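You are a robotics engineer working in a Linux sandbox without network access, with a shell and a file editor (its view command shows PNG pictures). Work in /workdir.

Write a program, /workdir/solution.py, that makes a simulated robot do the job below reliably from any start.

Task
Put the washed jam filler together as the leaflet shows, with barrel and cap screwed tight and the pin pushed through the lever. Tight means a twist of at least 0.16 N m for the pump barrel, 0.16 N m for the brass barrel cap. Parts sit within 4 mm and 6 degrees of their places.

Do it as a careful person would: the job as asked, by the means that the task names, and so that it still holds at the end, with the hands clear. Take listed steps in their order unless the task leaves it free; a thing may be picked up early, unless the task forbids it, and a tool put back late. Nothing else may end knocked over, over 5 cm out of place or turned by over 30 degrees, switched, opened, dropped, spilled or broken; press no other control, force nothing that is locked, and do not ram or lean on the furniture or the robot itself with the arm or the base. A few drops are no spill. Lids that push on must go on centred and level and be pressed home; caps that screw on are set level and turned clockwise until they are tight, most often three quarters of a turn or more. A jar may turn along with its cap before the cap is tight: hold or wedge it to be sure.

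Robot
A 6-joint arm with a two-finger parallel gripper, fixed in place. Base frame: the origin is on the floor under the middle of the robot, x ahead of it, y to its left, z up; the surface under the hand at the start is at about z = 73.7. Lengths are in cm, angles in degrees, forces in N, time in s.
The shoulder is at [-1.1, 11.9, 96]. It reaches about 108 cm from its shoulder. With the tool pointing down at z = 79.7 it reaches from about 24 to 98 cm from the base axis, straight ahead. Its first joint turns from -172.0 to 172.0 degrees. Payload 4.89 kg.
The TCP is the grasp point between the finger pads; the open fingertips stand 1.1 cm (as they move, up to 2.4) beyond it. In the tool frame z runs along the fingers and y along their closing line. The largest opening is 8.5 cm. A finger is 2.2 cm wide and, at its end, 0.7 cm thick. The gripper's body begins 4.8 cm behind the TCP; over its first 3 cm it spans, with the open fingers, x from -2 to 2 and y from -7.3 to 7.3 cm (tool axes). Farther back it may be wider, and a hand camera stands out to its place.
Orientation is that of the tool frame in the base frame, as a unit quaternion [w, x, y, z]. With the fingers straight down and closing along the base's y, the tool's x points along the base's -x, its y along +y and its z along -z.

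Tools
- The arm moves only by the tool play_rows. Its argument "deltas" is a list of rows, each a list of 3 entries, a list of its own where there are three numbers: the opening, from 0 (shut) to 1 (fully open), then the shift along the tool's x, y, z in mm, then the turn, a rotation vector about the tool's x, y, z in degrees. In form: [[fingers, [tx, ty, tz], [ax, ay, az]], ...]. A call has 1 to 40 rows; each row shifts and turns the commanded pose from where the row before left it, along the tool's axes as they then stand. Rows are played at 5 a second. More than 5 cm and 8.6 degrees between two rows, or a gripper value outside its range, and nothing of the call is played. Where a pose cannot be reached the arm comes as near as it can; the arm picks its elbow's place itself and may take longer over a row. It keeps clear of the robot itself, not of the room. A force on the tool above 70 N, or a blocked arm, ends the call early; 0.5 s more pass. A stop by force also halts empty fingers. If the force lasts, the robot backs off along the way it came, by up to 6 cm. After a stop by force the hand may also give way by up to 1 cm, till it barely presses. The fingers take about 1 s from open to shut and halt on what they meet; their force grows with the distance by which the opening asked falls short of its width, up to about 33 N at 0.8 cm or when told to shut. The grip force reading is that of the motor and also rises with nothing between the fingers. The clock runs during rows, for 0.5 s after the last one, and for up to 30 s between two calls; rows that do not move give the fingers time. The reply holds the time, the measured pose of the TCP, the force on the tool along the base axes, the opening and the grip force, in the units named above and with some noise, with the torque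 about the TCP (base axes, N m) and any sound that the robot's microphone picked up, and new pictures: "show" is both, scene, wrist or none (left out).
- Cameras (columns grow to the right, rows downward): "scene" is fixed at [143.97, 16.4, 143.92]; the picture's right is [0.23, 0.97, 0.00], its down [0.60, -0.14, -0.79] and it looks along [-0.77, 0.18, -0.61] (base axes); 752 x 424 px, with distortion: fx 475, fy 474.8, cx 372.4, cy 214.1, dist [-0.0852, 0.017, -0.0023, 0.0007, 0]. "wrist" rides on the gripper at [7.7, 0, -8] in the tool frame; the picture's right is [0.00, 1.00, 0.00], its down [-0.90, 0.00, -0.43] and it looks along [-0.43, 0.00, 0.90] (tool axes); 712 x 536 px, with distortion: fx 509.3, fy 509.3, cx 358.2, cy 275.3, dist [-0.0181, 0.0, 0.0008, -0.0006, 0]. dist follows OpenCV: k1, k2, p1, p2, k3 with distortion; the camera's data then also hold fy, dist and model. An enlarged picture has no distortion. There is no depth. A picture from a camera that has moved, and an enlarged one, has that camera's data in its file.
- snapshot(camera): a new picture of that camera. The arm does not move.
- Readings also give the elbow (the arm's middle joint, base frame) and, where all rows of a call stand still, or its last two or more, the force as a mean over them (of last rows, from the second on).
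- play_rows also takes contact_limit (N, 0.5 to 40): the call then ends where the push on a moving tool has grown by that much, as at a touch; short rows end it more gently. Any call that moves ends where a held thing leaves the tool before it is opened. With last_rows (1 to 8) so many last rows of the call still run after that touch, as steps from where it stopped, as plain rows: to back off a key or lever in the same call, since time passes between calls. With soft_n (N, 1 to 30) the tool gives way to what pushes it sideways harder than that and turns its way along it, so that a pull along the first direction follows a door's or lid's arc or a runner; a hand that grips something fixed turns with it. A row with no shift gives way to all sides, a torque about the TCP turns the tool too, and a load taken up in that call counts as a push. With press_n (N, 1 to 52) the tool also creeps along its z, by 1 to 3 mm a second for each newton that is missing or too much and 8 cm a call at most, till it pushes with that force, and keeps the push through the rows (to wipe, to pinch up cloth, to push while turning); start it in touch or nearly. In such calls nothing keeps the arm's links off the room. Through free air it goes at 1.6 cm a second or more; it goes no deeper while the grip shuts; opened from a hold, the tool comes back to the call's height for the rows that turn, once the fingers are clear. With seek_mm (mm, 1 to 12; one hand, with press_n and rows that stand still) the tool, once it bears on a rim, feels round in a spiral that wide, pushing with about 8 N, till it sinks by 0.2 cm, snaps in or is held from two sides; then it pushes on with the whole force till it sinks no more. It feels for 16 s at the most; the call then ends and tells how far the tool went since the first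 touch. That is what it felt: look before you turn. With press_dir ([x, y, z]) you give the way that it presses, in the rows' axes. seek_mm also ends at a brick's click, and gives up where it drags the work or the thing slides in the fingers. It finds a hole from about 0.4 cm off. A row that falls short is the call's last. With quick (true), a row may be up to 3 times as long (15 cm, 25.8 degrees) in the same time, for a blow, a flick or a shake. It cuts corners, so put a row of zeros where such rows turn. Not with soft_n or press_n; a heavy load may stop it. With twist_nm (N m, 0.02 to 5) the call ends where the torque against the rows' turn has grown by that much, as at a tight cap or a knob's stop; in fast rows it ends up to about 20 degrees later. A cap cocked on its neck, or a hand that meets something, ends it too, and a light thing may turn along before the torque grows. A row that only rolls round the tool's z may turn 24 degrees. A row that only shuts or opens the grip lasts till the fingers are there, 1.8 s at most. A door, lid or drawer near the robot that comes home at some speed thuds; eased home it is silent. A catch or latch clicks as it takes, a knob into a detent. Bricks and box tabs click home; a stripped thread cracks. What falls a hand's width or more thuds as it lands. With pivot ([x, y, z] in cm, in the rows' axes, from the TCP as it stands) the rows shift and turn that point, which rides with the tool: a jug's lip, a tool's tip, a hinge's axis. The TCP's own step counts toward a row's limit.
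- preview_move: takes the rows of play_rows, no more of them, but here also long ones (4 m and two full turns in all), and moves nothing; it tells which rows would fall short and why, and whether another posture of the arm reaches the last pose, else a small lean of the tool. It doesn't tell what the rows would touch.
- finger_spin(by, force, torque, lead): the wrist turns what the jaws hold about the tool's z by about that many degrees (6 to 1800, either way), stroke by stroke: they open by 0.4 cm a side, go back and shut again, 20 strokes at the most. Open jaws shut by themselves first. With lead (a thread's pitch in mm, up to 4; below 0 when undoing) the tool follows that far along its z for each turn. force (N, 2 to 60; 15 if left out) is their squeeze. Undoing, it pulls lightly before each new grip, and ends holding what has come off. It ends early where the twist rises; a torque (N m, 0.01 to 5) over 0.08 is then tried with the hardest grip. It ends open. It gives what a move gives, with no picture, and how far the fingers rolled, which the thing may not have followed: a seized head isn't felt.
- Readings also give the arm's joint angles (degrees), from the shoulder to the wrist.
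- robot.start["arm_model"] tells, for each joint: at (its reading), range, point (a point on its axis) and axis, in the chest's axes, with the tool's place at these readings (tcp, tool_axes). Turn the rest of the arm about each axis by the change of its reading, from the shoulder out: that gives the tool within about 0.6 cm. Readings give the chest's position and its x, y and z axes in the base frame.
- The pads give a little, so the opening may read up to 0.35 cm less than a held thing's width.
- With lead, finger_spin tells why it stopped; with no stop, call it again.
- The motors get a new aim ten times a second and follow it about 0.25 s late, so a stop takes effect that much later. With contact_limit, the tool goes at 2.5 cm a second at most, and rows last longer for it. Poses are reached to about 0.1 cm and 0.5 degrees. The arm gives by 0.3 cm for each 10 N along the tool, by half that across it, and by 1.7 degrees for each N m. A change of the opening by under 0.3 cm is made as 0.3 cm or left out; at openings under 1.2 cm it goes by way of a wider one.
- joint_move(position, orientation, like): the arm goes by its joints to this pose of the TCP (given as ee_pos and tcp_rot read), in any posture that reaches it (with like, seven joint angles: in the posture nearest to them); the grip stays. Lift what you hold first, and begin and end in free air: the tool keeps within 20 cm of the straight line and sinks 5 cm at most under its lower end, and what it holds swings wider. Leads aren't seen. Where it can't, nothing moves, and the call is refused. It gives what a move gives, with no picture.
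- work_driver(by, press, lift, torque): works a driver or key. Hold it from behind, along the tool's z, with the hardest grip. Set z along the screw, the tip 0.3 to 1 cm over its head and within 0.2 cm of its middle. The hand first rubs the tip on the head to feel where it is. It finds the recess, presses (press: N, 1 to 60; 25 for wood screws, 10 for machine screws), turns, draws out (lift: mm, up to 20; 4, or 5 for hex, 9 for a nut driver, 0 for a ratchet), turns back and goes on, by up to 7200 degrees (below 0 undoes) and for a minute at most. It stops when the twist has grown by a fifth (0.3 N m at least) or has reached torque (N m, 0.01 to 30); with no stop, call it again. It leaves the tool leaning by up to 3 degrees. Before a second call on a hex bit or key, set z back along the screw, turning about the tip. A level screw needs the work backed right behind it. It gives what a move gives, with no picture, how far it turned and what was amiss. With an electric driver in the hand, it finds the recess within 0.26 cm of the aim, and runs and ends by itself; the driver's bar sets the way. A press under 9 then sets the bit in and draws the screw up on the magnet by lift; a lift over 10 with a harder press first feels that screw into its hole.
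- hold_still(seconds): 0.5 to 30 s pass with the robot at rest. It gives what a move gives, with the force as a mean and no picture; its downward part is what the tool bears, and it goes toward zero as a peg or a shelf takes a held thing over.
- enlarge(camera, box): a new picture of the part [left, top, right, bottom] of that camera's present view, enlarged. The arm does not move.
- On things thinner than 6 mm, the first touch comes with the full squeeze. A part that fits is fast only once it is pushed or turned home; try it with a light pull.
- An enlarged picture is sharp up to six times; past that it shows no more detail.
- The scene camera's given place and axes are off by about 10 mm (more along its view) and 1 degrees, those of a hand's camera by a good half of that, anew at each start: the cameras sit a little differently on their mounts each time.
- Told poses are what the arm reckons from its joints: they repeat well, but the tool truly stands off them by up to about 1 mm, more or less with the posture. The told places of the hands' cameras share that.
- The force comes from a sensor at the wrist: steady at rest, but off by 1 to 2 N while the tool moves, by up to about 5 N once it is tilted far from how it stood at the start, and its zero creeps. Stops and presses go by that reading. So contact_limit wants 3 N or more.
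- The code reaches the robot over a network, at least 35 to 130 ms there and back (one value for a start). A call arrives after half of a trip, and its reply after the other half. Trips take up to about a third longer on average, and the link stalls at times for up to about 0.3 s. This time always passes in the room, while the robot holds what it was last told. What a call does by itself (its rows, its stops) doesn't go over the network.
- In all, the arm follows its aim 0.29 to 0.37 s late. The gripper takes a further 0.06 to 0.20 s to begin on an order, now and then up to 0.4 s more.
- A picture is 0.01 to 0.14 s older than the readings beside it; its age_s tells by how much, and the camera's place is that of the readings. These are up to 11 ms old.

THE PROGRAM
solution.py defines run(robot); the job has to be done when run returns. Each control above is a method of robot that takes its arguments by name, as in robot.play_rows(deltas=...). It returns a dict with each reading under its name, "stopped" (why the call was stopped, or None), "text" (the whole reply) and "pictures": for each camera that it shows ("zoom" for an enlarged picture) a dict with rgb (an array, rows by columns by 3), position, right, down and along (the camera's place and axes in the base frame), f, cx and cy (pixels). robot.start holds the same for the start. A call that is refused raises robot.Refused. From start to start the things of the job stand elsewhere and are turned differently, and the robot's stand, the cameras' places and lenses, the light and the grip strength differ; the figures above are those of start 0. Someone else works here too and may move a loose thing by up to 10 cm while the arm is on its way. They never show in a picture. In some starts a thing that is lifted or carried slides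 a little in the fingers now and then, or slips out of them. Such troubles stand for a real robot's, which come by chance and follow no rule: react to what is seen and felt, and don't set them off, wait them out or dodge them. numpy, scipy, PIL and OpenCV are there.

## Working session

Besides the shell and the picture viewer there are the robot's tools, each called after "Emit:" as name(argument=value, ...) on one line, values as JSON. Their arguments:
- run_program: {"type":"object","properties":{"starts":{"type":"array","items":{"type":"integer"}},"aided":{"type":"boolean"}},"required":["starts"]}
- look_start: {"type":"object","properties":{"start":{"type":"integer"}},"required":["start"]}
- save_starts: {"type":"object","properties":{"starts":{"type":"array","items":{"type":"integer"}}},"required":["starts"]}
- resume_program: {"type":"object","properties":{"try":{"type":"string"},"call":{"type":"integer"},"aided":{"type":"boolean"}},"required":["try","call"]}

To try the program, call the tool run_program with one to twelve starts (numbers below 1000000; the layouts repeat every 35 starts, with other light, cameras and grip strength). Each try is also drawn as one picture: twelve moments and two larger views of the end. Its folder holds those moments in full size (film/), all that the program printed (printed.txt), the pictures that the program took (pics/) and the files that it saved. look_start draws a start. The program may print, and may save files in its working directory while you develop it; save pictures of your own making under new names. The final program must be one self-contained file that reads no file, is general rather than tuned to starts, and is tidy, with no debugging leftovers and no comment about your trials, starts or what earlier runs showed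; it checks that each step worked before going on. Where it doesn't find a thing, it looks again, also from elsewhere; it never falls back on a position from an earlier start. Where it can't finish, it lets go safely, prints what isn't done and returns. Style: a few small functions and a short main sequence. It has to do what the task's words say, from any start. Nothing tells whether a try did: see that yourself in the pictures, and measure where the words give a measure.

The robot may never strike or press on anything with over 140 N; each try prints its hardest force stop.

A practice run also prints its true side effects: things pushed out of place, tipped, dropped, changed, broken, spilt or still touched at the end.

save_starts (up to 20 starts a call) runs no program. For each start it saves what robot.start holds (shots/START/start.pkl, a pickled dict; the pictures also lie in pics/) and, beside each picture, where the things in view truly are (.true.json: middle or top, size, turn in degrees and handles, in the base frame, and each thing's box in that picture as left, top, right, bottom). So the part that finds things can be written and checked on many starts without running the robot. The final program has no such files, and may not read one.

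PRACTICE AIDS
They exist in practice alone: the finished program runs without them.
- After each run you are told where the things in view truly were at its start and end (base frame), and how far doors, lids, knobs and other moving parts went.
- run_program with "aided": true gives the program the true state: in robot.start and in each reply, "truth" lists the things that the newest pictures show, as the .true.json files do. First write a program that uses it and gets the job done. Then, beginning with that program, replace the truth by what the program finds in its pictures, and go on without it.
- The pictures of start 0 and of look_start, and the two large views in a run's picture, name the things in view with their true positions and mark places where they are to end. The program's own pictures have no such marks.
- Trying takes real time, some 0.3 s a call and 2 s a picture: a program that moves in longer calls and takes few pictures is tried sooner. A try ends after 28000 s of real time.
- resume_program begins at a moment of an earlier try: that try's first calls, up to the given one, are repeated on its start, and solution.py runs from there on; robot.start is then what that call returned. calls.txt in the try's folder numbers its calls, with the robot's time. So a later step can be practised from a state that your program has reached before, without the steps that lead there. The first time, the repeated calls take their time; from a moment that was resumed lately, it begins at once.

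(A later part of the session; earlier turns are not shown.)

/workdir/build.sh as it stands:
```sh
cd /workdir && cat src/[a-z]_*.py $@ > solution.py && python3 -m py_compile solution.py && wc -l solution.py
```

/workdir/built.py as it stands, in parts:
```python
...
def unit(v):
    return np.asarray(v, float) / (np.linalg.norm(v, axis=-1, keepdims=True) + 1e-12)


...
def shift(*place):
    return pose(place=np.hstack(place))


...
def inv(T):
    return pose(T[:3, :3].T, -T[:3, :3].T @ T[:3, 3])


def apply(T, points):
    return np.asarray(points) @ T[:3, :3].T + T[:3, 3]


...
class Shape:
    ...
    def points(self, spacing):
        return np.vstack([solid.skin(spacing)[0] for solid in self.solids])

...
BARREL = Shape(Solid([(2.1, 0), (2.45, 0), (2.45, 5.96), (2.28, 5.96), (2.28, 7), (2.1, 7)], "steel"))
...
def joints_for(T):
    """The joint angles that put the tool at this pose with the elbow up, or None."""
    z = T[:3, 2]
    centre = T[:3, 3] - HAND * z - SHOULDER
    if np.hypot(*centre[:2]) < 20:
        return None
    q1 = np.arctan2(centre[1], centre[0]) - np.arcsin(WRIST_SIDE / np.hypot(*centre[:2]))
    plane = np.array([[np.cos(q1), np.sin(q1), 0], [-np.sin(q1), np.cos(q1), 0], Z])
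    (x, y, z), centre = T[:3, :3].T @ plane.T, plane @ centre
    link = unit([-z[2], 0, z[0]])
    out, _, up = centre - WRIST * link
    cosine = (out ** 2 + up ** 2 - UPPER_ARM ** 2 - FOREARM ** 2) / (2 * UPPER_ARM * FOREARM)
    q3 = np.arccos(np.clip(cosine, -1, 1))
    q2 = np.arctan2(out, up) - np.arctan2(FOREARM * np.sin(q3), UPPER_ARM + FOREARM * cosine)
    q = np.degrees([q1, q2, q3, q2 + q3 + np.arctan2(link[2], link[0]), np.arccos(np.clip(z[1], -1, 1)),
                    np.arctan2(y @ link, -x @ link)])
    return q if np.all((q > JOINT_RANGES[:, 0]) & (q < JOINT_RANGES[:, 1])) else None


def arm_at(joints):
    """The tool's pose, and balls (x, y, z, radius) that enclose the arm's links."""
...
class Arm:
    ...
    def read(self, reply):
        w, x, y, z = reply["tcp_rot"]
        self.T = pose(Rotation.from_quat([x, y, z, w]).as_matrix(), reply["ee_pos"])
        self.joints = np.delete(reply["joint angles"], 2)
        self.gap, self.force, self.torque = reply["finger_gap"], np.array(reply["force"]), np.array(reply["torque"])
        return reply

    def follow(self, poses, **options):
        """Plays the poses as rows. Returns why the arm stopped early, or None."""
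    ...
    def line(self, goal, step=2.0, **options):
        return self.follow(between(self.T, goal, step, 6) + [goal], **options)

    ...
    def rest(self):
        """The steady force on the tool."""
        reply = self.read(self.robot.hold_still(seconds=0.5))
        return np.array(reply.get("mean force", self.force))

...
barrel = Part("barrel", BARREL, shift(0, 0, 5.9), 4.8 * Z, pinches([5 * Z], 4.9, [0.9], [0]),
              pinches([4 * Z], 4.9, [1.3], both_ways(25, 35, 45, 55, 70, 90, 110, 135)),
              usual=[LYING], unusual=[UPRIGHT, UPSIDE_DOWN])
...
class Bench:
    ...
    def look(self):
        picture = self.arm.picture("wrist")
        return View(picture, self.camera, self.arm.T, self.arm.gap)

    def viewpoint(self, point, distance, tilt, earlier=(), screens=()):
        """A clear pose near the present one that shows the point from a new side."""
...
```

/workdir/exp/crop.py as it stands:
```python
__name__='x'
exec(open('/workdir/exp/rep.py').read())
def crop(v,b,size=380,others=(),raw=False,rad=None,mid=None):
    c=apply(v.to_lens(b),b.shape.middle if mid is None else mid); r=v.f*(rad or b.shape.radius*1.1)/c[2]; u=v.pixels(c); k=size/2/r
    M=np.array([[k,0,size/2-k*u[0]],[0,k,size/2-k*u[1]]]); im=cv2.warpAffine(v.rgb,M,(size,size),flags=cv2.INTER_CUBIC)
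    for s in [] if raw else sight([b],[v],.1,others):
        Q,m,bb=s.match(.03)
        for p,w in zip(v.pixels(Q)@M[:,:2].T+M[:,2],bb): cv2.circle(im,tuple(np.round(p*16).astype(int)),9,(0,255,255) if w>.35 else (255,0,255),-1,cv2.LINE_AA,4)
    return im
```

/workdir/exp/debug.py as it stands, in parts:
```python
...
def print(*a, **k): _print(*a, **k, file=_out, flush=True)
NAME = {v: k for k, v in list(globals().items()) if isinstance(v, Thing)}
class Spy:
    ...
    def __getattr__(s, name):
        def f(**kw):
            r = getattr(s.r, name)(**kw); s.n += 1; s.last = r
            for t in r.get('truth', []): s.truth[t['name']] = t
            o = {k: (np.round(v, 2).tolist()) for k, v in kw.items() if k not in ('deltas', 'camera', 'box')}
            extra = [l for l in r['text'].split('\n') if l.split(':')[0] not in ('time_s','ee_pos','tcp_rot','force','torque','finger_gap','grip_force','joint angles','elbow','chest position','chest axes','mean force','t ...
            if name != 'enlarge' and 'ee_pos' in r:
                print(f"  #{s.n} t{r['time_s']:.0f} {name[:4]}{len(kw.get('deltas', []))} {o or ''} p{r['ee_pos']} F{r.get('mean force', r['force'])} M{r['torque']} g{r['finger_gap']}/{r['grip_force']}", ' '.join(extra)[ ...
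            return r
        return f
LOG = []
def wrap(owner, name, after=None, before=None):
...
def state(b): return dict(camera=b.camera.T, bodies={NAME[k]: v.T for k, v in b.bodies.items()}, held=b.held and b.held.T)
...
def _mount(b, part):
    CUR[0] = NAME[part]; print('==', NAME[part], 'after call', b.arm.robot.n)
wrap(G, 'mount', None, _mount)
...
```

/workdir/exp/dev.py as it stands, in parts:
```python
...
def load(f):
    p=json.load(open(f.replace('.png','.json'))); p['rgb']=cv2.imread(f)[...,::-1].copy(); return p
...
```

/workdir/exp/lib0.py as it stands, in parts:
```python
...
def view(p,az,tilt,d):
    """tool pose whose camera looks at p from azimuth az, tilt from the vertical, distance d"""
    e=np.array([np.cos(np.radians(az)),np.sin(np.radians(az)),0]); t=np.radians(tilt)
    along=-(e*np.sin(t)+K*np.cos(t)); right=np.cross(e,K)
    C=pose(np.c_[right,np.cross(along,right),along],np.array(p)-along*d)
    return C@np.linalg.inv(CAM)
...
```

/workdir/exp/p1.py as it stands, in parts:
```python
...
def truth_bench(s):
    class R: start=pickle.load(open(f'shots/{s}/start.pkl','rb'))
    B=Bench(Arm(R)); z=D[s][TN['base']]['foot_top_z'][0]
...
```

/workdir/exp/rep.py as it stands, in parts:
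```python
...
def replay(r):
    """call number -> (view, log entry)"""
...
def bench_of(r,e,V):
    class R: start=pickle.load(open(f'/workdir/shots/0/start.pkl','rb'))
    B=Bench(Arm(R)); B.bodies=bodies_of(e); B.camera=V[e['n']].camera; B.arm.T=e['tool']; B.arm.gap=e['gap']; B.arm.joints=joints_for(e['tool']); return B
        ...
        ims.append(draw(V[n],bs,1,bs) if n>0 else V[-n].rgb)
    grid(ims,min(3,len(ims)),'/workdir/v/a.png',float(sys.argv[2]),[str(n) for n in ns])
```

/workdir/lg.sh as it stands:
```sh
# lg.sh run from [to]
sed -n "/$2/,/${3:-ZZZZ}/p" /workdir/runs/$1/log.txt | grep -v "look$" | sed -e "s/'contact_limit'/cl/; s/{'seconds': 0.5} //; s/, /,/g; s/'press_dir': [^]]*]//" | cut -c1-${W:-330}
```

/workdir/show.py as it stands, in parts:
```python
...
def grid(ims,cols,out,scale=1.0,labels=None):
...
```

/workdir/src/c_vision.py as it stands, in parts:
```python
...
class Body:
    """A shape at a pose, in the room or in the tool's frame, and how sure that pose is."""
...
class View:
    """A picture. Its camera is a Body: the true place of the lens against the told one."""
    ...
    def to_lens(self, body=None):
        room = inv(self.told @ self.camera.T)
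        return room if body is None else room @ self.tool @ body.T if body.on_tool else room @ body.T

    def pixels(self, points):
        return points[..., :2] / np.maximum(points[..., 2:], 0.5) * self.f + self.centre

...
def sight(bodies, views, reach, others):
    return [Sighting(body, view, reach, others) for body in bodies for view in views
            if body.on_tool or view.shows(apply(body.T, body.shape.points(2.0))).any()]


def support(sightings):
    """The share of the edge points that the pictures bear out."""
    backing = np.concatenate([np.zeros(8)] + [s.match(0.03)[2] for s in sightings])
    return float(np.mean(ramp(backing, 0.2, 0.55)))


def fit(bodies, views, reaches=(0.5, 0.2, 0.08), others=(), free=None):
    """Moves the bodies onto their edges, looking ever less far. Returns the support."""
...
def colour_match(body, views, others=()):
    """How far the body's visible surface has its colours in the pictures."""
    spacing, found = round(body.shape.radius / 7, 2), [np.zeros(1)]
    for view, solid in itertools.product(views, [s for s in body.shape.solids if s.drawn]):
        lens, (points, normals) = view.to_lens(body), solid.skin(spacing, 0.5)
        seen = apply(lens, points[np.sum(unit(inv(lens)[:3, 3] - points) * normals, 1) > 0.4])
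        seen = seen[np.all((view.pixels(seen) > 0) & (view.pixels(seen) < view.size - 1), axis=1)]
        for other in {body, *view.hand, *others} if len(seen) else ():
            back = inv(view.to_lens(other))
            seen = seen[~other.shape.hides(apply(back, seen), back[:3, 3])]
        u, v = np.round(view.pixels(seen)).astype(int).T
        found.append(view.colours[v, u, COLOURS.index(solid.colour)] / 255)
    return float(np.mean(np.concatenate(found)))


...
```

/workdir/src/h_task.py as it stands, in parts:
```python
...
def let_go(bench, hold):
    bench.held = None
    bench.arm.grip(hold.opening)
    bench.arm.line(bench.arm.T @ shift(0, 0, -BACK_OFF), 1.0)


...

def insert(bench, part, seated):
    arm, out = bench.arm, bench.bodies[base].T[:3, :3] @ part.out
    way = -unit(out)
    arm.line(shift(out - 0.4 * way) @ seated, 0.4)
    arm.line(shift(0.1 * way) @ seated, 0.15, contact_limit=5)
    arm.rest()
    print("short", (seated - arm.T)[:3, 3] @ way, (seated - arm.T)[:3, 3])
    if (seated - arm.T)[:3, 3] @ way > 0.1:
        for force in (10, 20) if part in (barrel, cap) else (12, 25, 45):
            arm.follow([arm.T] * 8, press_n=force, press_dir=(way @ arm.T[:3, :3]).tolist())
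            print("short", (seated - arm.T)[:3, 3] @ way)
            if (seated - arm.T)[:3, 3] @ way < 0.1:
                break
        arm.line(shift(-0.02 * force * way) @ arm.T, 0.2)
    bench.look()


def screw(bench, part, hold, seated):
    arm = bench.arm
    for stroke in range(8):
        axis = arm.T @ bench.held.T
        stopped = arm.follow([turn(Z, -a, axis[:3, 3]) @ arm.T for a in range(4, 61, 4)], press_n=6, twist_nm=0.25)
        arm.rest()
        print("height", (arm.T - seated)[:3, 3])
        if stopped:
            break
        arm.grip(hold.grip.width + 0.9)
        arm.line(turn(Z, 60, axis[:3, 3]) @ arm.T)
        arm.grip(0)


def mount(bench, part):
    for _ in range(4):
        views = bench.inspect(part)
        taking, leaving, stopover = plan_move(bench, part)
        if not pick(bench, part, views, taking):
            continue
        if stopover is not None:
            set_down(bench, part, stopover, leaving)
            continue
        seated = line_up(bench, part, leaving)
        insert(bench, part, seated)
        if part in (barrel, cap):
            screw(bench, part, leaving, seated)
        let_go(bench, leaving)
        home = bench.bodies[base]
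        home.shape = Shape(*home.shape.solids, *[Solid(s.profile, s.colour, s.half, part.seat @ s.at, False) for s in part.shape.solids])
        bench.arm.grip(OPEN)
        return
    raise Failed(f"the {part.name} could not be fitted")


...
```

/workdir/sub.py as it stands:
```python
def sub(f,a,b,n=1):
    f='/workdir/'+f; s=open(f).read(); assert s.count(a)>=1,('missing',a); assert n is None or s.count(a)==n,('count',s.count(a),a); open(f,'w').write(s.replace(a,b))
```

```bash
cd /workdir && python3 - <<'E'
from sub import sub
sub('exp/debug.py',"'mean force','truth',","'mean force','truth','stops so far',")
E
sed -i 's/ stops so far: 1, the hardest at 70 N//' runs/012_start0/log.txt; W=200 ./lg.sh 012_start0 "== barrel" | head -50; cat > /tmp/c.py <<'E'
exec(open('/workdir/exp/crop.py').read())
V,E=replay('012_start0')
ims=[]
b=Body(BARREL,E[143]['bodies']['barrel'],barrel.doubt)
fit([b],[V[143],V[145]],(.6,.3,.1))
print(b.T, [ (support(sight([b],[V[n]],.1,())),colour_match(b,[V[n]])) for n in (143,145,150,152)])
for n in (143,145,150): ims.append(crop(V[n],b,raw=True))
for n in (143,145,150): ims.append(crop(V[n],b))
grid(ims,3,'/workdir/v/a.png',1)
E
python3 /tmp/c.py
```

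```text
== barrel after call 123
  #124 t263 play8  p[53.3,43.57,88.92] F[-0.47,0.62,-0.37] M[-0.06,0.04,-0.01] g8.5/0.0
  #126 t268 play17  p[58.86,41.58,88.88] F[-0.48,0.39,-0.25] M[-0.04,-0.08,-0.01] g8.5/0.0
 fit barrel 0.68 [56.97 44.93 76.2 ] z[-0.28  0.96  0.  ] [125,127]
 plan 0.3s cost 2.0 open 6.9 tilt 45 q[ 44.  55.  69. 100. 129. -54.] cost 2.1 open 6.9 tilt 45 q[ 50.  47.  97. 154. 134.  75.] grip [-0.51  0.    4.51] z[ 0.71  0.   -0.71] x[-0.71  0.   -0.71] stop
  #128 t271 play11  p[55.65,49.36,80.34] F[1.61,0.86,0.44] M[-0.04,0.18,-0.11] g8.5/0.0
  #129 t273 play3  p[55.65,49.35,80.34] F[1.54,0.79,0.22] M[-0.03,0.21,-0.14] g6.93/0.1
  #131 t276 play12 {cl: 5} p[56.69,45.81,76.76] F[1.4,1.1,0.2] M[-0.08,0.21,-0.13] g6.93/0.0
  #133 t278 play3  p[56.7,45.81,76.78] F[1.38,1.04,0.5] M[-0.14,0.19,-0.11] g4.87/32.7
   held 0.76 moved [-0.09  0.03 -0.08] [-0.16  0.08  0.16]
  #135 t280 play6  p[56.68,45.87,80.72] F[1.7,0.9,-3.4] M[-0.07,0.23,-0.18] g4.87/32.1
  #136 t287 play30  p[52.01,48.93,81.11] F[2.1,1.1,-3.3] M[-0.09,0.3,-0.17] g4.87/32.8
   held 0.76 moved [0.02 0.02 0.02] [-0.03 -0.45  0.03]
  #138 t289 play4  p[51.99,48.92,78.73] F[1.8,1.4,-3.6] M[-0.14,0.22,-0.17] g4.87/32.4
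  #139 t291 play8 {cl: 4} p[52.1,48.87,78.17] F[1.7,0.8,-1.4] M[-0.11,0.21,-0.14] g4.87/33.0
  #140 t293 play3  p[52.08,48.88,78.07] F[1.65,0.97,-0.22] M[-0.07,0.24,-0.14] g6.96/0.0
  #141 t295 play7  p[49.03,50.69,81.68] F[1.9,1.0,-0.7] M[-0.11,0.2,-0.17] g6.96/0.1
  #142 t298 play10  p[48.72,48.63,90.01] F[-0.18,0.66,-0.23] M[-0.09,0.02,-0.03] g6.96/0.0
  #144 t302 play17  p[53.15,44.85,90.03] F[-0.42,0.54,-0.33] M[-0.1,-0.05,-0.02] g6.96/0.1
 fit barrel 0.33 [52.59 48.58 77.34] z[0. 0. 1.] [143,145]
 plan 0.1s cost 0.0 open 6.9 tilt 0 q[ 35.  38.  92. 130.  90.  -2.] cost 0.1 open 6.9 tilt 0 q[ 19.  41.  76. 117.  90.  12.] grip [-0.    0.    6.11] z[ 0.  0. -1.] x[-1.  0. -0.] 
  #146 t306 play12  p[52.67,48.57,84.98] F[-0.03,0.44,-0.05] M[-0.05,0.04,0.0] g6.96/0.2
  #147 t307 play3  p[52.67,48.57,84.98] F[0.05,0.29,0.07] M[-0.05,0.01,0.01] g6.96/0.0
  #149 t309 play5  p[49.65,46.2,90.06] F[-0.04,0.22,-0.14] M[-0.08,0.06,-0.01] g6.96/0.1
  #151 t313 play17  p[50.69,51.82,90.09] F[0.36,0.28,0.1] M[-0.02,0.09,-0.01] g6.96/0.0
 fit barrel 0.28 [52.58 48.61 77.32] z[0. 0. 1.] [150,152]
 fit barrel 0.14 [53.09 47.58 76.27] z[ 0.53 -0.85 -0.  ] [152]
  #153 t316 play8  p[42.88,56.78,104.19] F[0.07,0.37,0.26] M[-0.02,0.13,-0.02] g6.96/0.1
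  #155 t320 play17  p[46.24,37.62,104.28] F[-0.08,0.42,-0.18] M[-0.08,-0.02,-0.01] g6.96/0.1
 fit barrel 0.41 [52.57 48.59 77.27] z[-0.  0. -1.] [154,156]
  #157 t324 play8  p[49.62,46.14,89.91] F[0.28,0.73,-0.55] M[-0.02,0.02,0.01] g6.96/0.1
  #159 t328 play17  p[50.66,51.87,90.02] F[0.38,0.38,0.01] M[-0.05,0.08,0.0] g6.96/0.0
 fit barrel 0.26 [52.57 48.58 77.26] z[-0. -0. -1.] [158,160]
 fit barrel 0.13 [53.11 47.51 76.27] z[ 0.53 -0.85 -0.  ] [160]
  #161 t331 play8  p[42.76,56.77,104.15] F[-0.03,0.47,0.34] M[-0.09,0.1,-0.02] g6.96/0.1
  #163 t336 play17  p[46.24,37.64,104.18] F[-0.15,0.34,-0.49] M[-0.11,0.0,0.0] g6.96/0.1
 fit barrel 0.40 [52.6  48.56 77.28] z[ 0.  0. -1.] [162,164]
  #165 t340 play8  p[49.58,46.1,89.99] F[0.08,0.81,-0.39] M[-0.06,-0.02,0.01] g6.96/0.1
  #167 t344 play17  p[50.72,51.9,89.95] F[0.36,0.37,0.1] M[-0.01,0.07,-0.01] g6.96/0.0
 fit barrel 0.26 [52.57 48.6  77.25] z[-0. -0. -1.] [166,168]
 fit barrel 0.14 [53.11 47.56 76.26] z[ 0.51 -0.86 -0.  ] [168]
  #169 t347 play8  p[42.87,56.67,104.2] F[-0.02,0.43,0.16] M[-0.11,0.09,-0.02] g6.96/0.1
  #171 t351 play17  p[46.24,37.58,104.19] F[-0.16,0.42,-0.27] M[-0.07,0.01,0.0] g6.96/0.1
 fit barrel 0.40 [52.59 48.57 77.27] z[-0.  0. -1.] [170,172]
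  #173 t355 play8  p[49.71,46.08,89.95] F[0.24,0.79,-0.31] M[-0.1,-0.01,0.01] g6.96/0.1
  #175 t359 play17  p[50.65,51.95,89.99] F[0.37,0.3,0.04] M[-0.04,0.04,0.0] g6.96/0.0
 fit barrel 0.33 [52.56 48.56 77.2 ] z[-0. -0. -1.] [174,176]
 plan 2.4s cost 3.5 open 6.9 tilt 45 q[ 50.  48.  94. 147. 135.  83.] cost 2.7 open 6.9 tilt 45 q[ 21.  46.  89. 113.  50.  57.] grip [0.51 0.   3.49] z[-0.71  0.    0.71] x[0.71 0.   0.71] stopover
  #177 t364 play10  p[49.28,50.88,80.76] F[1.6,1.2,-0.2] M[-0.11,0.22,-0.17] g6.96/0.0
  #178 t366 play3  p[49.28,50.87,80.77] F[1.87,1.2,-0.06] M[-0.11,0.26,-0.17] g6.96/0.0
[[ 0.99  0.14  0.   52.59]
 [-0.14  0.99  0.   48.57]
 [-0.   -0.    1.   73.85]
 [ 0.    0.    0.    1.  ]] [(0.6680421392166648, 0.1589850057670127), (0.7401177902225826, 0.11671335200746964), (0.6911229444275744, 0.10544662309368191), (0.6622223225423423, 0.12534672405547584)]
```

View /workdir/v/a.png

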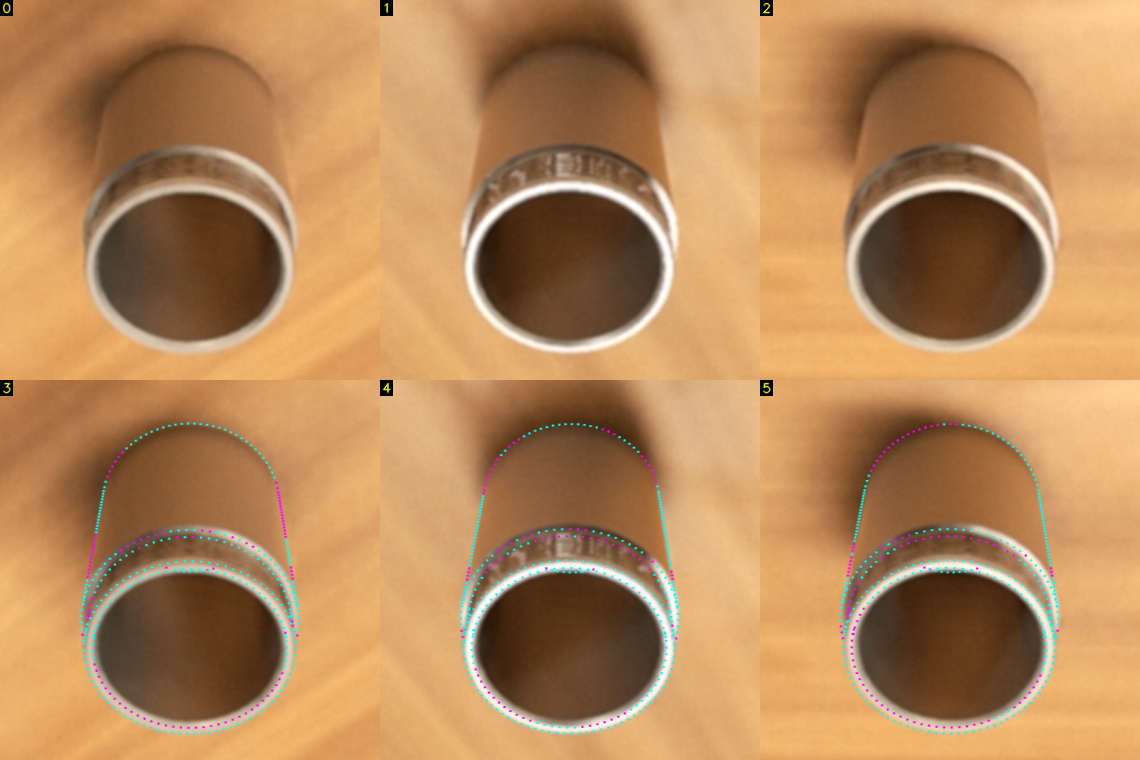

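```bash
cd /workdir && python3 - <<'E'
from sub import sub
sub('src/c_vision.py','''    """How far the body's visible surface has its colours in the pictures."""
    spacing, found = round(body.shape.radius / 7, 2), [np.zeros(1)]''','''    """How far the body's visible surface has its colours in the pictures. Steel that mirrors the table is left out."""
    spacing, found = round(body.shape.radius / 7, 2), [np.zeros(1)]''')
sub('src/c_vision.py','''        seen = apply(lens, points[np.sum(unit(inv(lens)[:3, 3] - points) * normals, 1) > 0.4])
''','''        to_eye, up = unit(inv(lens)[:3, 3] - points), view.to_lens()[:3, 2] @ lens[:3, :3]
        facing = np.sum(to_eye * normals, 1)
        mirrors_table = (2 * facing * (normals @ up) < to_eye @ up) & (solid.colour == "steel")
        seen = apply(lens, points[(facing > 0.4) & ~mirrors_table])
''')
s=open('src/h_task.py').read()
a=s.index('def insert'); b=s.index('def screw')
s=s[:a]+'''def insert(bench, part, seated):
    arm, out = bench.arm, bench.bodies[base].T[:3, :3] @ part.out
    way = -unit(out)
    arm.line(shift(out - 0.4 * way) @ seated, 0.4)
    arm.rest()
    arm.line(shift(0.2 * way) @ seated, 0.15, contact_limit=5)
    arm.rest()
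    print("short", (seated - arm.T)[:3, 3] @ way, (seated - arm.T)[:3, 3])
    along = (way @ arm.T[:3, :3]).tolist()
    if (seated - arm.T)[:3, 3] @ way > 0.3:
        bench.look()
        arm.follow([arm.T] * 6, press_n=8, press_dir=along)
        print("short", (seated - arm.T)[:3, 3] @ way)
    if (seated - arm.T)[:3, 3] @ way > 0.3 and part not in (barrel, cap):
        arm.follow([arm.T] * 6, press_n=12, seek_mm=3, press_dir=along)
        print("short", (seated - arm.T)[:3, 3] @ way)
    for force in (8, 15, 25) if part in (nozzle, pin, lid, hopper, valve) else ():
        arm.follow([arm.T] * 6, press_n=force, press_dir=along)
        print("short", (seated - arm.T)[:3, 3] @ way)
    if part in (nozzle, pin, lid, hopper, valve):
        T = arm.T
        for _ in range(5):
            arm.follow([shift(-0.2 * way) @ arm.T] * 4)
            if (T - arm.T)[:3, 3] @ way > 0.2:
                break
        arm.follow([arm.T] * 6, press_n=8, press_dir=along)
    bench.look()


'''+s[b:]
s=s.replace("        let_go(bench, leaving)\n        home","        let_go(bench, leaving)\n        bench.look()\n        home")
open('src/h_task.py','w').write(s)
sub('exp/debug.py',"print('==', NAME[part], 'after call', b.arm.robot.n)","print('==', NAME[part], 'after call', b.arm.robot.n); MARK[NAME[part]] = dict(n=b.arm.robot.n, **state(b)); pickle.dump(MARK, open('mark.pkl', 'wb'))")
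sub('exp/debug.py',"LOG = []","LOG = []; MARK = {}")
E
./build.sh exp/debug.py
```

```text
1389 solution.py
```

Emit:
run_program(starts=[0,2,4], aided=true)

```text
start 0: the program ran to its end; ended at 276 s after 142 calls; force stops 0; side effects: none; picture: runs/013_start0/film.png
truly, at the start (base frame, cm): jam filler base middle [72.3, 34.6, 82.9], turned 127.0 degrees; black drip pan middle [43.0, 67.5, 74.6], turned -149.0 degrees; filling nozzle middle [94.5, 27.6, 75.4], turned 121.0 degrees; red valve middle [55.0, 60.6, 75.3], turned -129.0 degrees; pump spring middle [38.0, 60.8, 75.5], turned -99.0 degrees; white piston middle [51.9, 34.8, 76.5], turned 46.0 degrees; pump lever middle [90.4, 14.5, 76.3], turned 125.0 degrees; pivot pin middle [89.3, -3.2, 74.5], turned -43.0 degrees; jam hopper middle [61.2, 8.8, 79.7], turned -87.0 degrees; orange hopper lid middle [75.3, -0.4, 75.4], turned 137.0 degrees; pump barrel middle [57.0, 44.9, 76.2], turned 106.0 degrees; brass barrel cap middle [67.9, 52.5, 74.6], turned -33.0 degrees; jam filler leaflet middle [29.3, 37.7, 87.0], turned 130.0 degrees
truly, at the end (base frame, cm): jam filler base middle [72.2, 34.6, 82.9], turned 127.0 degrees; black drip pan middle [78.8, 42.0, 75.8], turned 127.0 degrees; filling nozzle middle [77.4, 41.0, 78.1], turned 127.0 degrees; red valve middle [70.8, 36.0, 81.3], turned -157.0 degrees; pump spring middle [38.0, 60.8, 75.5], turned -99.0 degrees; white piston middle [51.9, 34.8, 76.5], turned 46.0 degrees; pump lever middle [90.4, 14.5, 76.3], turned 125.0 degrees; pivot pin middle [89.3, -3.2, 74.5], turned -43.0 degrees; jam hopper middle [61.2, 8.8, 79.7], turned -87.0 degrees; orange hopper lid middle [75.3, -0.4, 75.4], turned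 137.0 degrees; pump barrel middle [57.0, 44.9, 76.2], turned 106.0 degrees; brass barrel cap middle [67.9, 52.5, 74.6], turned -33.0 degrees; jam filler leaflet middle [29.3, 37.7, 87.0], turned 130.0 degrees
                            ~^^^^^^^^^
  File "solution.py", line 1195, in plan_move
    raise Failed(f"there is no way to grip the {part.name}")
<run_path>.Failed: there is no way to grip the spring

start 2: the program ran to its end; ended at 256 s after 133 calls; force stops 0; side effects: none; picture: runs/013_start2/film.png
truly, at the start (base frame, cm): jam filler base middle [34.9, 68.2, 83.6], turned 178.0 degrees; black drip pan middle [6.8, 52.5, 75.3], turned -79.0 degrees; filling nozzle middle [52.4, 65.4, 75.6], turned -95.0 degrees; red valve middle [20.2, 77.2, 76.0], turned -89.0 degrees; pump spring middle [10.3, 72.0, 76.2], turned -77.0 degrees; white piston middle [-0.5, 64.6, 77.3], turned -41.0 degrees; pump lever middle [65.2, 77.4, 75.7], turned 55.0 degrees; pivot pin middle [60.8, 58.0, 75.2], turned 165.0 degrees; jam hopper middle [46.7, 38.9, 80.4], turned 153.0 degrees; orange hopper lid middle [75.4, 44.5, 76.1], turned -166.0 degrees; pump barrel middle [19.7, 64.6, 76.9], turned 41.0 degrees; brass barrel cap middle [3.1, 72.9, 75.3], turned 103.0 degrees; green hopper stand middle [50.3, 57.5, 75.1], turned 170.0 degrees
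truly, at the end (base frame, cm): jam filler base middle [34.9, 68.1, 83.6], turned 178.0 degrees; black drip pan middle [33.2, 77.9, 76.5], turned -2.0 degrees; filling nozzle middle [33.2, 76.2, 78.9], turned 179.0 degrees; red valve middle [32.9, 67.9, 82.0], turned -96.0 degrees; pump spring middle [10.3, 72.0, 76.2], turned -77.0 degrees; white piston middle [-0.5, 64.6, 77.3], turned -41.0 degrees; pump lever middle [65.2, 77.4, 75.7], turned 55.0 degrees; pivot pin middle [60.8, 58.0, 75.2], turned 165.0 degrees; jam hopper middle [46.7, 38.9, 80.4], turned 153.0 degrees; orange hopper lid middle [75.4, 44.5, 76.1], turned -166.0 degrees; pump barrel middle [19.7, 64.6, 76.9], turned 41.0 degrees; brass barrel cap middle [3.1, 72.9, 75.3], turned 103.0 degrees; jam filler leaflet middle [3.5, 36.5, 87.7], turned 180.0 degrees
 997, in sweep
    self.travel(T)
    ~~~~~~~~~~~^^^
  File "solution.py", line 955, in travel
    raise Failed(f"the arm did not arrive ({stopped})")
<run_path>.Failed: the arm did not arrive (None)

start 4: the program ran to its end; ended at 213 s after 98 calls; force stops 0; side effects: jf valve is still touched; picture: runs/013_start4/film.png
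truly, at the start (base frame, cm): jam filler base middle [25.8, 61.5, 82.2], turned 177.0 degrees; black drip pan middle [-6.7, 59.8, 73.9], turned 60.0 degrees; filling nozzle middle [65.6, 69.9, 74.1], turned -17.0 degrees; red valve middle [37.9, 57.9, 74.6], turned 110.0 degrees; pump spring middle [21.0, 35.6, 74.8], turned 53.0 degrees; white piston middle [11.7, 58.9, 75.8], turned -5.0 degrees; pump lever middle [52.1, 70.5, 74.6], turned 106.0 degrees; pivot pin middle [40.0, 68.5, 73.8], turned 43.0 degrees; jam hopper middle [45.2, 37.8, 79.0], turned 86.0 degrees; orange hopper lid middle [62.6, 46.3, 74.7], turned -135.0 degrees; pump barrel middle [9.3, 73.2, 75.5], turned -110.0 degrees; brass barrel cap middle [-11.8, 68.6, 73.9], turned 86.0 degrees
truly, at the end (base frame, cm): jam filler base middle [25.7, 61.4, 82.2], turned 177.0 degrees; black drip pan middle [24.2, 71.2, 75.1], turned -3.0 degrees; filling nozzle middle [24.1, 69.5, 77.4], turned 112.0 degrees; red valve middle [37.8, 57.9, 78.6], turned 110.0 degrees; pump spring middle [21.0, 35.6, 74.8], turned 53.0 degrees; white piston middle [11.7, 58.9, 75.8], turned -5.0 degrees; pump lever middle [52.1, 70.5, 74.6], turned 106.0 degrees; pivot pin middle [40.0, 68.5, 73.8], turned 43.0 degrees; jam hopper middle [45.2, 37.8, 79.0], turned 86.0 degrees; orange hopper lid middle [62.6, 46.3, 74.7], turned -135.0 degrees; pump barrel middle [9.3, 73.2, 75.5], turned -110.0 degrees; brass barrel cap middle [-11.8, 68.6, 73.9], turned 86.0 degrees; green hopper stand middle [42.7, 49.3, 73.7], turned 177.0 degrees; green drying rack middle [52.9, 68.1, 74.3], turned 170.0 degrees
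", line 951, in travel
    way = self.route(joints)
  File "solution.py", line 945, in route
    raise Failed("there is no clear way for the arm")
<run_path>.Failed: there is no clear way for the arm
```

```bash
cd /workdir && export W=230; ./lg.sh 013_start0 "== pan" | grep -v "g8.5/\|g8.4" | head -90; for s in 2 4; do grep -v "^  #" runs/013_start$s/log.txt | cut -c1-200 | head -48; done
```

```text
== pan after call 30
 fit pan 0.64 [43.   67.47 74.65] z[0.01 0.   1.  ] [32,34]
 plan 0.1s cost 0.5 open 7.6 tilt 0 q[ 51.  51.  72. 123.  90. -69.] cost 0.5 open 7.6 tilt 0 q[ 21.  60.  52. 113.  90. -16.] grip [-0.   -0.    2.74] z[ 0.  0. -1.] x[-0. -1. -0.] 
  #36 t96 play3  p[43.04,67.5,81.48] F[0.1,0.51,0.02] M[-0.1,0.0,0.0] g7.63/0.0 
  #38 t99 play11 {cl: 5} p[43.06,67.46,76.52] F[0.0,1.0,-0.3] M[-0.14,0.02,0.0] g7.63/0.1 
  #40 t101 play3  p[43.07,67.46,76.5] F[-0.21,0.62,0.33] M[-0.11,-0.01,0.01] g5.6/32.8 
   held 0.66 moved [-0.04 -0.08  0.01] [ 0.19  0.28 -0.26]
  #42 t103 play6  p[43.03,67.46,80.44] F[-0.2,0.2,-0.7] M[-0.03,-0.01,-0.01] g5.6/32.5 
  #43 t116 play40  p[70.99,56.6,90.22] F[0.3,0.4,-0.9] M[-0.05,0.05,0.01] g5.6/33.0 
  #44 t118 play9  p[78.84,41.98,79.26] F[0.05,0.47,-0.45] M[-0.08,0.0,0.01] g5.6/32.6 
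   held 0.59 moved [-0.07  0.03  0.03] [-0.05  0.59  0.04]
   base 0.71 moved [0.   0.01 0.02] [-0.   -0.   -0.03]
  #46 t120 play3  p[78.83,41.98,78.49] F[0.0,0.3,-0.2] M[-0.04,0.02,0.01] g5.6/32.6 
  #47 t121 hold0 p[78.84,41.99,78.5] F[-0.12,0.4,-0.3] M[-0.06,-0.01,0.02] g5.6/32.6 
  #48 t123 play8 {cl: 5} p[78.81,41.94,77.72] F[0.7,0.8,0.6] M[-0.05,0.05,0.05] g5.6/32.6 stopped in row 8: the force on the tool changed by as much as was asked; the commanded pose now lies on the row's line,as far along as the t
  #49 t124 hold0 p[78.81,41.95,77.72] F[0.38,0.68,0.18] M[-0.06,0.03,0.02] g5.6/32.4 
short 0.00102462080024196 [-0.02  0.   -0.  ]
  #51 t126 play3  p[78.81,41.95,77.72] F[0.06,0.56,-0.02] M[-0.1,0.01,0.01] g7.59/0.0 
  #52 t128 play7  p[78.77,41.94,82.69] F[-0.1,0.5,-0.3] M[-0.08,-0.01,-0.01] g7.59/0.2 
== nozzle after call 54
 fit nozzle 0.67 [94.55 27.53 75.5 ] z[0.86 0.51 0.01] [56,58]
 plan 1.0s cost 1.2 open 4.3 tilt 14 q[  7.  65.  48. 126.  84. -23.] cost 1.9 open 4.3 tilt 14 q[ 19.  49.  76. 138.  86. -18.] grip [-2.01  0.    3.17] z[0.97 0.   0.24] x[ 0.24  0.   -0.97] 
  #60 t144 play3  p[92.13,26.1,82.32] F[0.04,0.58,-0.3] M[-0.06,0.06,0.01] g4.3/0.1 
  #62 t147 play11 {cl: 5} p[93.12,26.7,77.51] F[0.4,0.3,-0.5] M[-0.04,0.08,0.01] g4.3/0.1 
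  #64 t149 play3  p[93.13,26.69,77.52] F[0.1,0.4,-0.48] M[-0.13,0.01,-0.02] g2.24/32.5 
   held 0.76 moved [-0.04  0.03 -0.06] [0.   0.11 0.  ]
  #66 t151 play6  p[93.1,26.7,81.49] F[0.1,0.7,-1.5] M[-0.09,0.03,-0.03] g2.24/32.5 
  #67 t156 play18  p[78.91,42.02,80.33] F[-0.2,0.7,-1.1] M[-0.1,-0.03,-0.01] g2.24/32.8 
   held 0.71 moved [ 0.03 -0.02 -0.01] [-0.02  0.02 -0.06]
   base 0.79 moved [-0.02  0.04  0.09] [ 0.   -0.   -0.05]
  #69 t157 play3  p[78.26,41.52,80.37] F[0.2,0.4,-1.2] M[-0.05,0.04,-0.01] g2.24/32.5 
  #70 t158 hold0 p[78.25,41.51,80.36] F[0.35,0.66,-1.33] M[-0.1,0.04,-0.02] g2.24/32.8 
  #71 t164 play20 {cl: 5} p[76.19,39.99,80.42] F[0.8,1.1,-1.4] M[-0.06,0.04,-0.02] g2.24/32.3 stopped in row 20: the force on the tool changed by as much as was asked; the commanded pose now lies on the row's line,as far along as 
  #72 t164 hold0 p[76.19,40.0,80.41] F[0.63,0.85,-1.46] M[-0.03,0.04,-0.01] g2.24/33.6 
short 0.005134062651990624 [-0.02  0.02 -0.02]
  #73 t166 play6 {'press_n': 8,} p[76.17,40.0,80.44] F[5.3,4.73,-2.41] M[0.01,-0.1,0.02] g2.24/32.5 
short -0.010851805371654978
  #74 t168 play6 {'press_n': 15,} p[76.16,40.0,80.44] F[11.33,7.9,-3.47] M[0.07,-0.08,0.04] g2.24/32.6 
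short -0.01884649957768239
  #75 t170 play6 {'press_n': 25,} p[75.99,39.93,80.44] F[17.19,13.21,-5.05] M[0.29,-0.37,0.05] g2.24/33.0 
short -0.19680577545941708
  #76 t172 play4  p[76.0,39.93,80.44] F[9.59,9.58,-4.08] M[0.24,-0.26,0.01] g2.24/32.7 
  #77 t173 play4  p[76.01,39.93,80.44] F[5.17,5.48,-2.85] M[0.13,-0.2,0.0] g2.24/33.2 
  #78 t175 play4  p[76.04,39.94,80.42] F[1.46,3.05,-2.1] M[0.05,0.0,-0.03] g2.24/32.7 
  #79 t176 play4  p[76.17,40.0,80.38] F[-0.27,0.52,-1.5] M[-0.03,-0.03,-0.01] g2.24/33.0 
  #80 t178 play4  p[76.3,40.09,80.4] F[-0.88,0.58,-3.12] M[-0.06,-0.11,-0.05] g2.24/33.2 
  #81 t180 play6 {'press_n': 8,} p[76.05,39.91,80.44] F[3.97,4.18,-3.39] M[0.04,-0.07,0.04] g2.24/32.6 
  #83 t182 play3  p[76.05,39.91,80.43] F[0.04,0.65,-0.91] M[-0.09,0.03,-0.03] g4.27/0.0 
  #84 t184 play6  p[74.85,39.04,85.25] F[0.4,0.6,-1.4] M[-0.05,0.04,-0.03] g4.27/0.0 
== valve after call 86
 fit valve 0.78 [55.01 60.61 75.44] z[-0. -0.  1.] [88,90]
 plan 0.1s cost 0.1 open 3.2 tilt 0 q[ 41.  51.  70. 121.  90.   7.] cost 0.3 open 3.2 tilt 0 q[ 19.  43.  77. 119.  90.  12.] grip [-0.    0.    4.24] z[ 0.  0. -1.] x[-1.  0. -0.] 
  #92 t200 play3  p[55.02,60.64,83.08] F[0.24,0.38,-0.05] M[-0.05,0.02,0.01] g3.25/0.1 
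  #94 t203 play11 {cl: 5} p[55.0,60.59,78.12] F[-0.3,0.7,0.2] M[-0.12,-0.02,0.01] g3.25/0.0 
  #96 t205 play3  p[55.0,60.59,78.13] F[-0.17,0.71,0.23] M[-0.14,-0.03,0.02] g1.19/33.0 
   held 0.73 moved [-0.02 -0.03  0.  ] [-0.16  0.04 -0.  ]
  #98 t207 play6  p[55.02,60.58,82.08] F[-0.2,0.1,-0.4] M[-0.03,-0.02,-0.03] g1.19/33.0 
  #99 t211 play15  p[70.76,35.98,86.44] F[-0.1,0.3,0.2] M[-0.06,0.0,0.02] g1.19/32.4 
   held 0.68 moved [-0.02  0.03  0.02] [-0.3   0.05 -0.  ]
   base 0.81 moved [-0.02 -0.04  0.04] [ 0.   -0.    0.08]
  #101 t212 play3  p[70.74,35.99,85.68] F[-0.2,0.2,-0.2] M[-0.04,-0.03,0.01] g1.19/32.5 
  #102 t214 hold0 p[70.74,35.99,85.69] F[-0.23,0.44,-0.13] M[-0.07,-0.04,0.01] g1.19/32.3 
  #103 t217 play14 {cl: 5} p[70.7,35.99,84.11] F[-0.5,-0.1,4.0] M[-0.07,0.02,0.02] g1.19/32.7 
  #104 t218 hold0 p[70.7,35.99,84.11] F[-0.48,-0.11,4.2] M[-0.08,0.03,0.03] g1.19/33.0 
short 0.03922395943758633 [ 0.06 -0.02 -0.04]
  #105 t220 play6 {'press_n': 8,} p[70.7,35.99,84.11] F[-1.36,-0.44,7.71] M[-0.09,0.02,0.02] g1.19/32.9 
short 0.03922395943758633
  #106 t222 play6 {'press_n': 15,} p[70.71,36.0,84.11] F[-2.83,-0.97,13.98] M[-0.11,0.13,0.02] g1.19/32.4 
short 0.03922213847149702
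  #107 t224 play6 {'press_n': 25,} p[70.74,36.01,84.08] F[-5.12,-1.81,23.03] M[-0.08,0.15,0.02] g1.19/32.8 
short 0.009219516915906886
  #108 t225 play4  p[70.75,36.01,84.07] F[-4.32,-1.5,19.71] M[-0.12,0.17,0.02] g1.19/33.2 
  #109 t227 play4  p[70.77,36.01,84.07] F[-3.99,-1.4,18.32] M[-0.1,0.11,0.03] g1.19/32.9 
  #110 t228 play4  p[70.77,36.01,84.07] F[-3.11,-1.1,14.29] M[-0.09,0.12,0.03] g1.19/32.4 
  #111 t230 play4  p[70.77,36.01,84.07] F[0.44,-0.82,9.9] M[-0.11,0.02,0.02] g1.19/32.7 
  #112 t231 play4  p[70.78,36.01,84.07] F[-0.96,-0.26,6.31] M[-0.1,-0.01,0.03] g1.19/32.8 
  #113 t233 play6 {'press_n': 8,} p[70.77,36.01,84.07] F[0.37,-0.54,7.45] M[-0.09,0.02,0.01] g1.19/32.6 
  #115 t235 play3  p[70.76,36.01,84.08] F[0.07,0.43,-0.01] M[-0.09,0.03,0.02] g3.15/0.0 
  #116 t237 play6  p[70.71,36.0,88.69] F[-0.1,0.3,-0.6] M[-0.05,0.0,0.0] g3.15/0.0 
== spring after call 118
 fit spring 0.41 [38.01 60.66 75.48] z[-0.79 -0.61 -0.  ] [120,122,124,126,128,130,132,134,136,138]
 fit spring 0.45 [38.03 60.83 75.42] z[ 0.59  0.81 -0.  ] [140,142]
Traceback (most recent call last):
  File "solution.py",line 1387,in run
    try: _run(Spy(robot))
         ~~~~^^^^^^^^^^^^
  File "solution.py",line 1336,in run
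    mount(bench,part)
    ~~~~~^^^^^^^^^^^^^
  File "solution.py",line 1363,in w
 fit base 0.73 [34.88 68.09 83.7 ] z[ 0. -0.  1.] [2, 4, 6, 8, 10, 12, 14, 16, 18, 20]
== pan after call 30
 fit pan 0.74 [ 6.82 52.53 75.42] z[0.   0.01 1.  ] [32, 34]
 plan 0.1s cost 0.4 open 7.6 tilt 0 q[ 74.  27. 119. 146.  90.  63.] cost 0.5 open 7.6 tilt 0 q[ 61.  57.  57. 114.  90. -27.] grip [-0.   -0.    2.74] z[ 0.  0. -1.] x[-0. -1. -0.] 
   held 0.70 moved [-0.06  0.    0.  ] [-0.07  0.8   0.12]
   held 0.61 moved [-0.06  0.   -0.  ] [-0.26  0.06 -0.05]
   base 0.73 moved [0.07 0.1  0.04] [ 0.   -0.   -0.05]
short 0.02914287322906265 [ 0.05 -0.04 -0.03]
== nozzle after call 54
 fit nozzle 0.67 [52.39 65.38 75.68] z[-1.    0.08 -0.  ] [56, 58]
 plan 2.5s cost 2.2 open 2.9 tilt 0 q[  46.   54.   65.  119.   90. -130.] cost 1.2 open 2.9 tilt 0 q[ 61.  54.  59. 113.  90. -27.] grip [-2.09  0.    5.7 ] z[1. 0. 0.] x[ 0.  0. -1.] 
   held 0.69 moved [-0.04 -0.06 -0.05] [-0.   -0.19 -0.06]
   held 0.76 moved [-0.03 -0.02  0.  ] [-0.   -0.06 -0.15]
   base 0.83 moved [0.1  0.07 0.05] [0.   0.   0.11]
short 0.0029974510831453243 [ 0.03 -0.   -0.02]
short -0.01698866330670094
short -0.03730261358094983
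short -0.18721905892887436
== valve after call 86
 fit valve 0.74 [20.27 77.25 76.19] z[-0.  0.  1.] [88, 90]
 plan 0.1s cost 0.1 open 3.2 tilt 0 q[ 70.  52.  68. 120.  90.   5.] cost 0.3 open 3.2 tilt 0 q[ 58.  41.  79. 120.  90.  -0.] grip [-0.    0.    4.24] z[ 0.  0. -1.] x[-1.  0. -0.] 
   held 0.68 moved [-0.04  0.01  0.01] [ 0.21  0.04 -0.  ]
   held 0.69 moved [-0.06  0.01 -0.01] [-0.01  0.28  0.  ]
   base 0.79 moved [0.03 0.03 0.04] [ 0.  -0.   0.1]
short 0.07383253448997375 [-0.03 -0.03 -0.07]
short 0.07382824324301353
short 0.06382515536928143
short 0.0538251554791195
== spring after call 118
Traceback (most recent call last):
  File "solution.py", line 1387, in run
    try: _run(Spy(robot))
         ~~~~^^^^^^^^^^^^
== pan after call 30
 fit pan 0.79 [-6.68 59.86 73.96] z[-0.    0.01  1.  ] [32, 34]
 plan 0.1s cost 0.4 open 7.6 tilt 0 q[ 89.  36. 105. 140.  90. -61.] cost 0.5 open 7.6 tilt 0 q[ 65.  47.  80. 127.  90. -22.] grip [-0.   -0.    2.74] z[ 0.  0. -1.] x[-0. -1. -0.] 
   held 0.71 moved [-0.04 -0.02  0.03] [ 0.13  0.08 -0.24]
   held 0.66 moved [-0.05  0.01  0.02] [-0.01  0.35  0.05]
   base 0.72 moved [0.02 0.01 0.02] [ 0.   -0.    0.12]
short -0.03335350711365715 [ 0.   -0.07  0.03]
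== nozzle after call 54
 fit nozzle 0.69 [65.69 69.9  74.27] z[0.3  0.95 0.  ] [56, 58]
 plan 3.6s cost 2.8 open 4.3 tilt 28 q[ 36.  62.  63. 148.  74. -33.] cost 2.5 open 4.3 tilt 31 q[ 65.  40. 108. 180.  92. -26.] grip [-2.06  0.    3.15] z[0.88 0.   0.47] x[ 0.47  0.   -0.88] 
   held 0.85 moved [ 0.02 -0.07  0.04] [-0.06  0.04 -0.11]
   held 0.79 moved [ 0.    0.02 -0.02] [-0.04 -0.13 -0.07]
   base 0.79 moved [-0.05  0.    0.02] [-0.    0.    0.08]
short -0.04221348621802766 [ 0.08  0.04 -0.02]
short -0.0626814256457567
short -0.08265693565830172
short -0.23247554812740603
== valve after call 86
 fit valve 0.81 [37.91 57.9  74.74] z[ 0. -0.  1.] [88, 90]
 plan 0.2s cost 0.3 open 3.2 tilt 0 q[ 49.  39.  95. 134.  90.  35.] cost 0.3 open 3.2 tilt 0 q[ 62.  31.  98. 129.  90.   5.] grip [-0.    0.    4.24] z[ 0.  0. -1.] x[-1.  0. -0.] 
   held 0.81 moved [-0.02 -0.01  0.03] [ 0.01 -0.16 -0.  ]
Traceback (most recent call last):
  File "solution.py", line 1387, in run
    try: _run(Spy(robot))
         ~~~~^^^^^^^^^^^^
  File "solution.py", line 1336, in run
    mount(bench, part)
    ~~~~~^^^^^^^^^^^^^
  File "solution.py", line 1363, in w
    t = time.process_time(); r = f(*a, **k); w.t = time.process_time() - t
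                                 ~^^^^^^^^^
  File "solution.py", line 1319, in mount
```

```bash
cd /workdir && export W=420; ./lg.sh 013_start2 "== spring" | head -12; tail -5 runs/013_start2/calls.txt | cut -c1-300
```

```text
== spring after call 118
  #119 t238 play10  p[29.5,64.39,107.75] F[0.0,-0.6,0.4] M[0.1,-0.01,0.01] g8.51/0.1 
  #121 t241 play9  p[49.03,65.68,107.75] F[0.32,-0.51,0.61] M[0.03,0.01,0.0] g8.51/0.0 
  #123 t244 play8  p[63.14,59.95,104.92] F[0.16,0.17,-0.19] M[-0.03,-0.05,0.03] g8.51/0.0 
  #125 t246 play9  p[68.98,39.56,107.82] F[-0.02,-0.84,0.37] M[0.09,0.02,0.01] g8.51/0.0 
  #127 t249 play9  p[47.99,39.55,107.71] F[0.18,-0.34,0.12] M[0.07,0.1,0.01] g8.51/0.1 
  #129 t251 play9  p[27.95,37.79,107.79] F[-0.13,-0.33,0.17] M[0.04,0.03,0.01] g8.51/0.2 
  #131 t254 play9  p[8.56,36.38,107.71] F[-0.3,-0.24,0.1] M[0.08,0.05,0.01] g8.51/0.0 
  #133 t256 play9  p[0.75,37.04,107.76] F[0.2,-0.3,0.1] M[0.02,0.02,0.0] g8.51/0.2 out of reach,approached as far as the arm can: row 4 (row 4: the arm would meet the robot's body; short by 0.6 cm and 1.0 degrees)
Traceback (most recent call last):
  File "solution.py",line 1387,in run
    try: _run(Spy(robot))
129 251.4 s play_rows
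130 251.5 s enlarge
131 254.1 s play_rows
132 254.1 s enlarge
133 255.7 s play_rows
```

```bash
cd /workdir && cat > /tmp/c.py <<'E'
exec(open('/workdir/exp/crop.py').read())
V,E=replay('013_start2')
for n in (128,130,132): print(joints_for(E[n]['tool']))
B=bench_of('013_start2',E[132],V)
spots=apply(B.bodies[table].T,[(x*s,14*s,0) for s in (1,-1) for x in (-42,-21,0,21,42)])
for s in spots:
    T=B.viewpoint(s,44,16); print(s,T[:3,3],joints_for(T))
ims=[]
for s in (0,2,5,8):
    st=pickle.load(open(f'shots/{s}/start.pkl','rb')); q=np.delete(st['joint angles'],2)
    v=View(st['pictures']['scene'],Body(None,np.eye(4)),np.eye(4),8.5); im=v.rgb.copy()
    T,balls=arm_at(q); P=apply(v.to_lens(),balls[:,:3])
    for u,r in zip(v.pixels(P),balls[:,3]*v.f/P[:,2]): cv2.circle(im,tuple(u.astype(int)),int(r),(255,0,255),1,cv2.LINE_AA)
    ims.append(im)
grid(ims,2,'/workdir/v/a.png',1)
E
python3 /tmp/c.py
```

```text
[29.25 14.95 80.69 86.4  88.6   9.26]
[ 41.68  -4.39 101.8   88.    89.47   1.64]
[ 64.12 -15.   110.56  85.98  89.59   4.37]
[-9.5  69.5  74.59] [ -8.48  63.69 107.79] [91.5  26.44 64.67 81.75 91.39 -8.37]
[11.5  69.5  74.59] [ 10.47  63.69 107.79] [74.24 24.21 67.91 82.72 90.94 -5.67]
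[32.5  69.5  74.59] [ 29.54  64.4  107.79] [58.72 31.47 56.97 78.99 90.21 -1.24]
[53.5  69.5  74.59] [ 48.98  65.72 107.79] [46.65 53.1  19.39 63.11 88.91  6.58]
[74.5  69.5  74.59] [ 63.14  59.98 104.88] [36.98 44.64 43.08 94.26 89.65 -2.99]
[74.5  41.5  74.59] [ 68.96  39.49 107.79] [21.62 41.94 39.69 72.19 89.73  1.62]
[53.5  41.5  74.59] [ 47.96  39.49 107.79] [29.17 14.89 80.63 86.19 88.5   9.06]
[32.5  41.5  74.59] [ 27.98  37.72 107.79] [ 41.73  -4.4  101.81  87.97  89.71   1.72]
[11.5  41.5  74.59] [  8.54  36.4  107.79] [ 63.98 -15.14 110.57  86.    89.34   3.95]
[-9.5  41.5  74.59] [ -8.48  35.69 107.79] [ 92.54 -11.66 107.98  86.95  91.22  -7.34]
```

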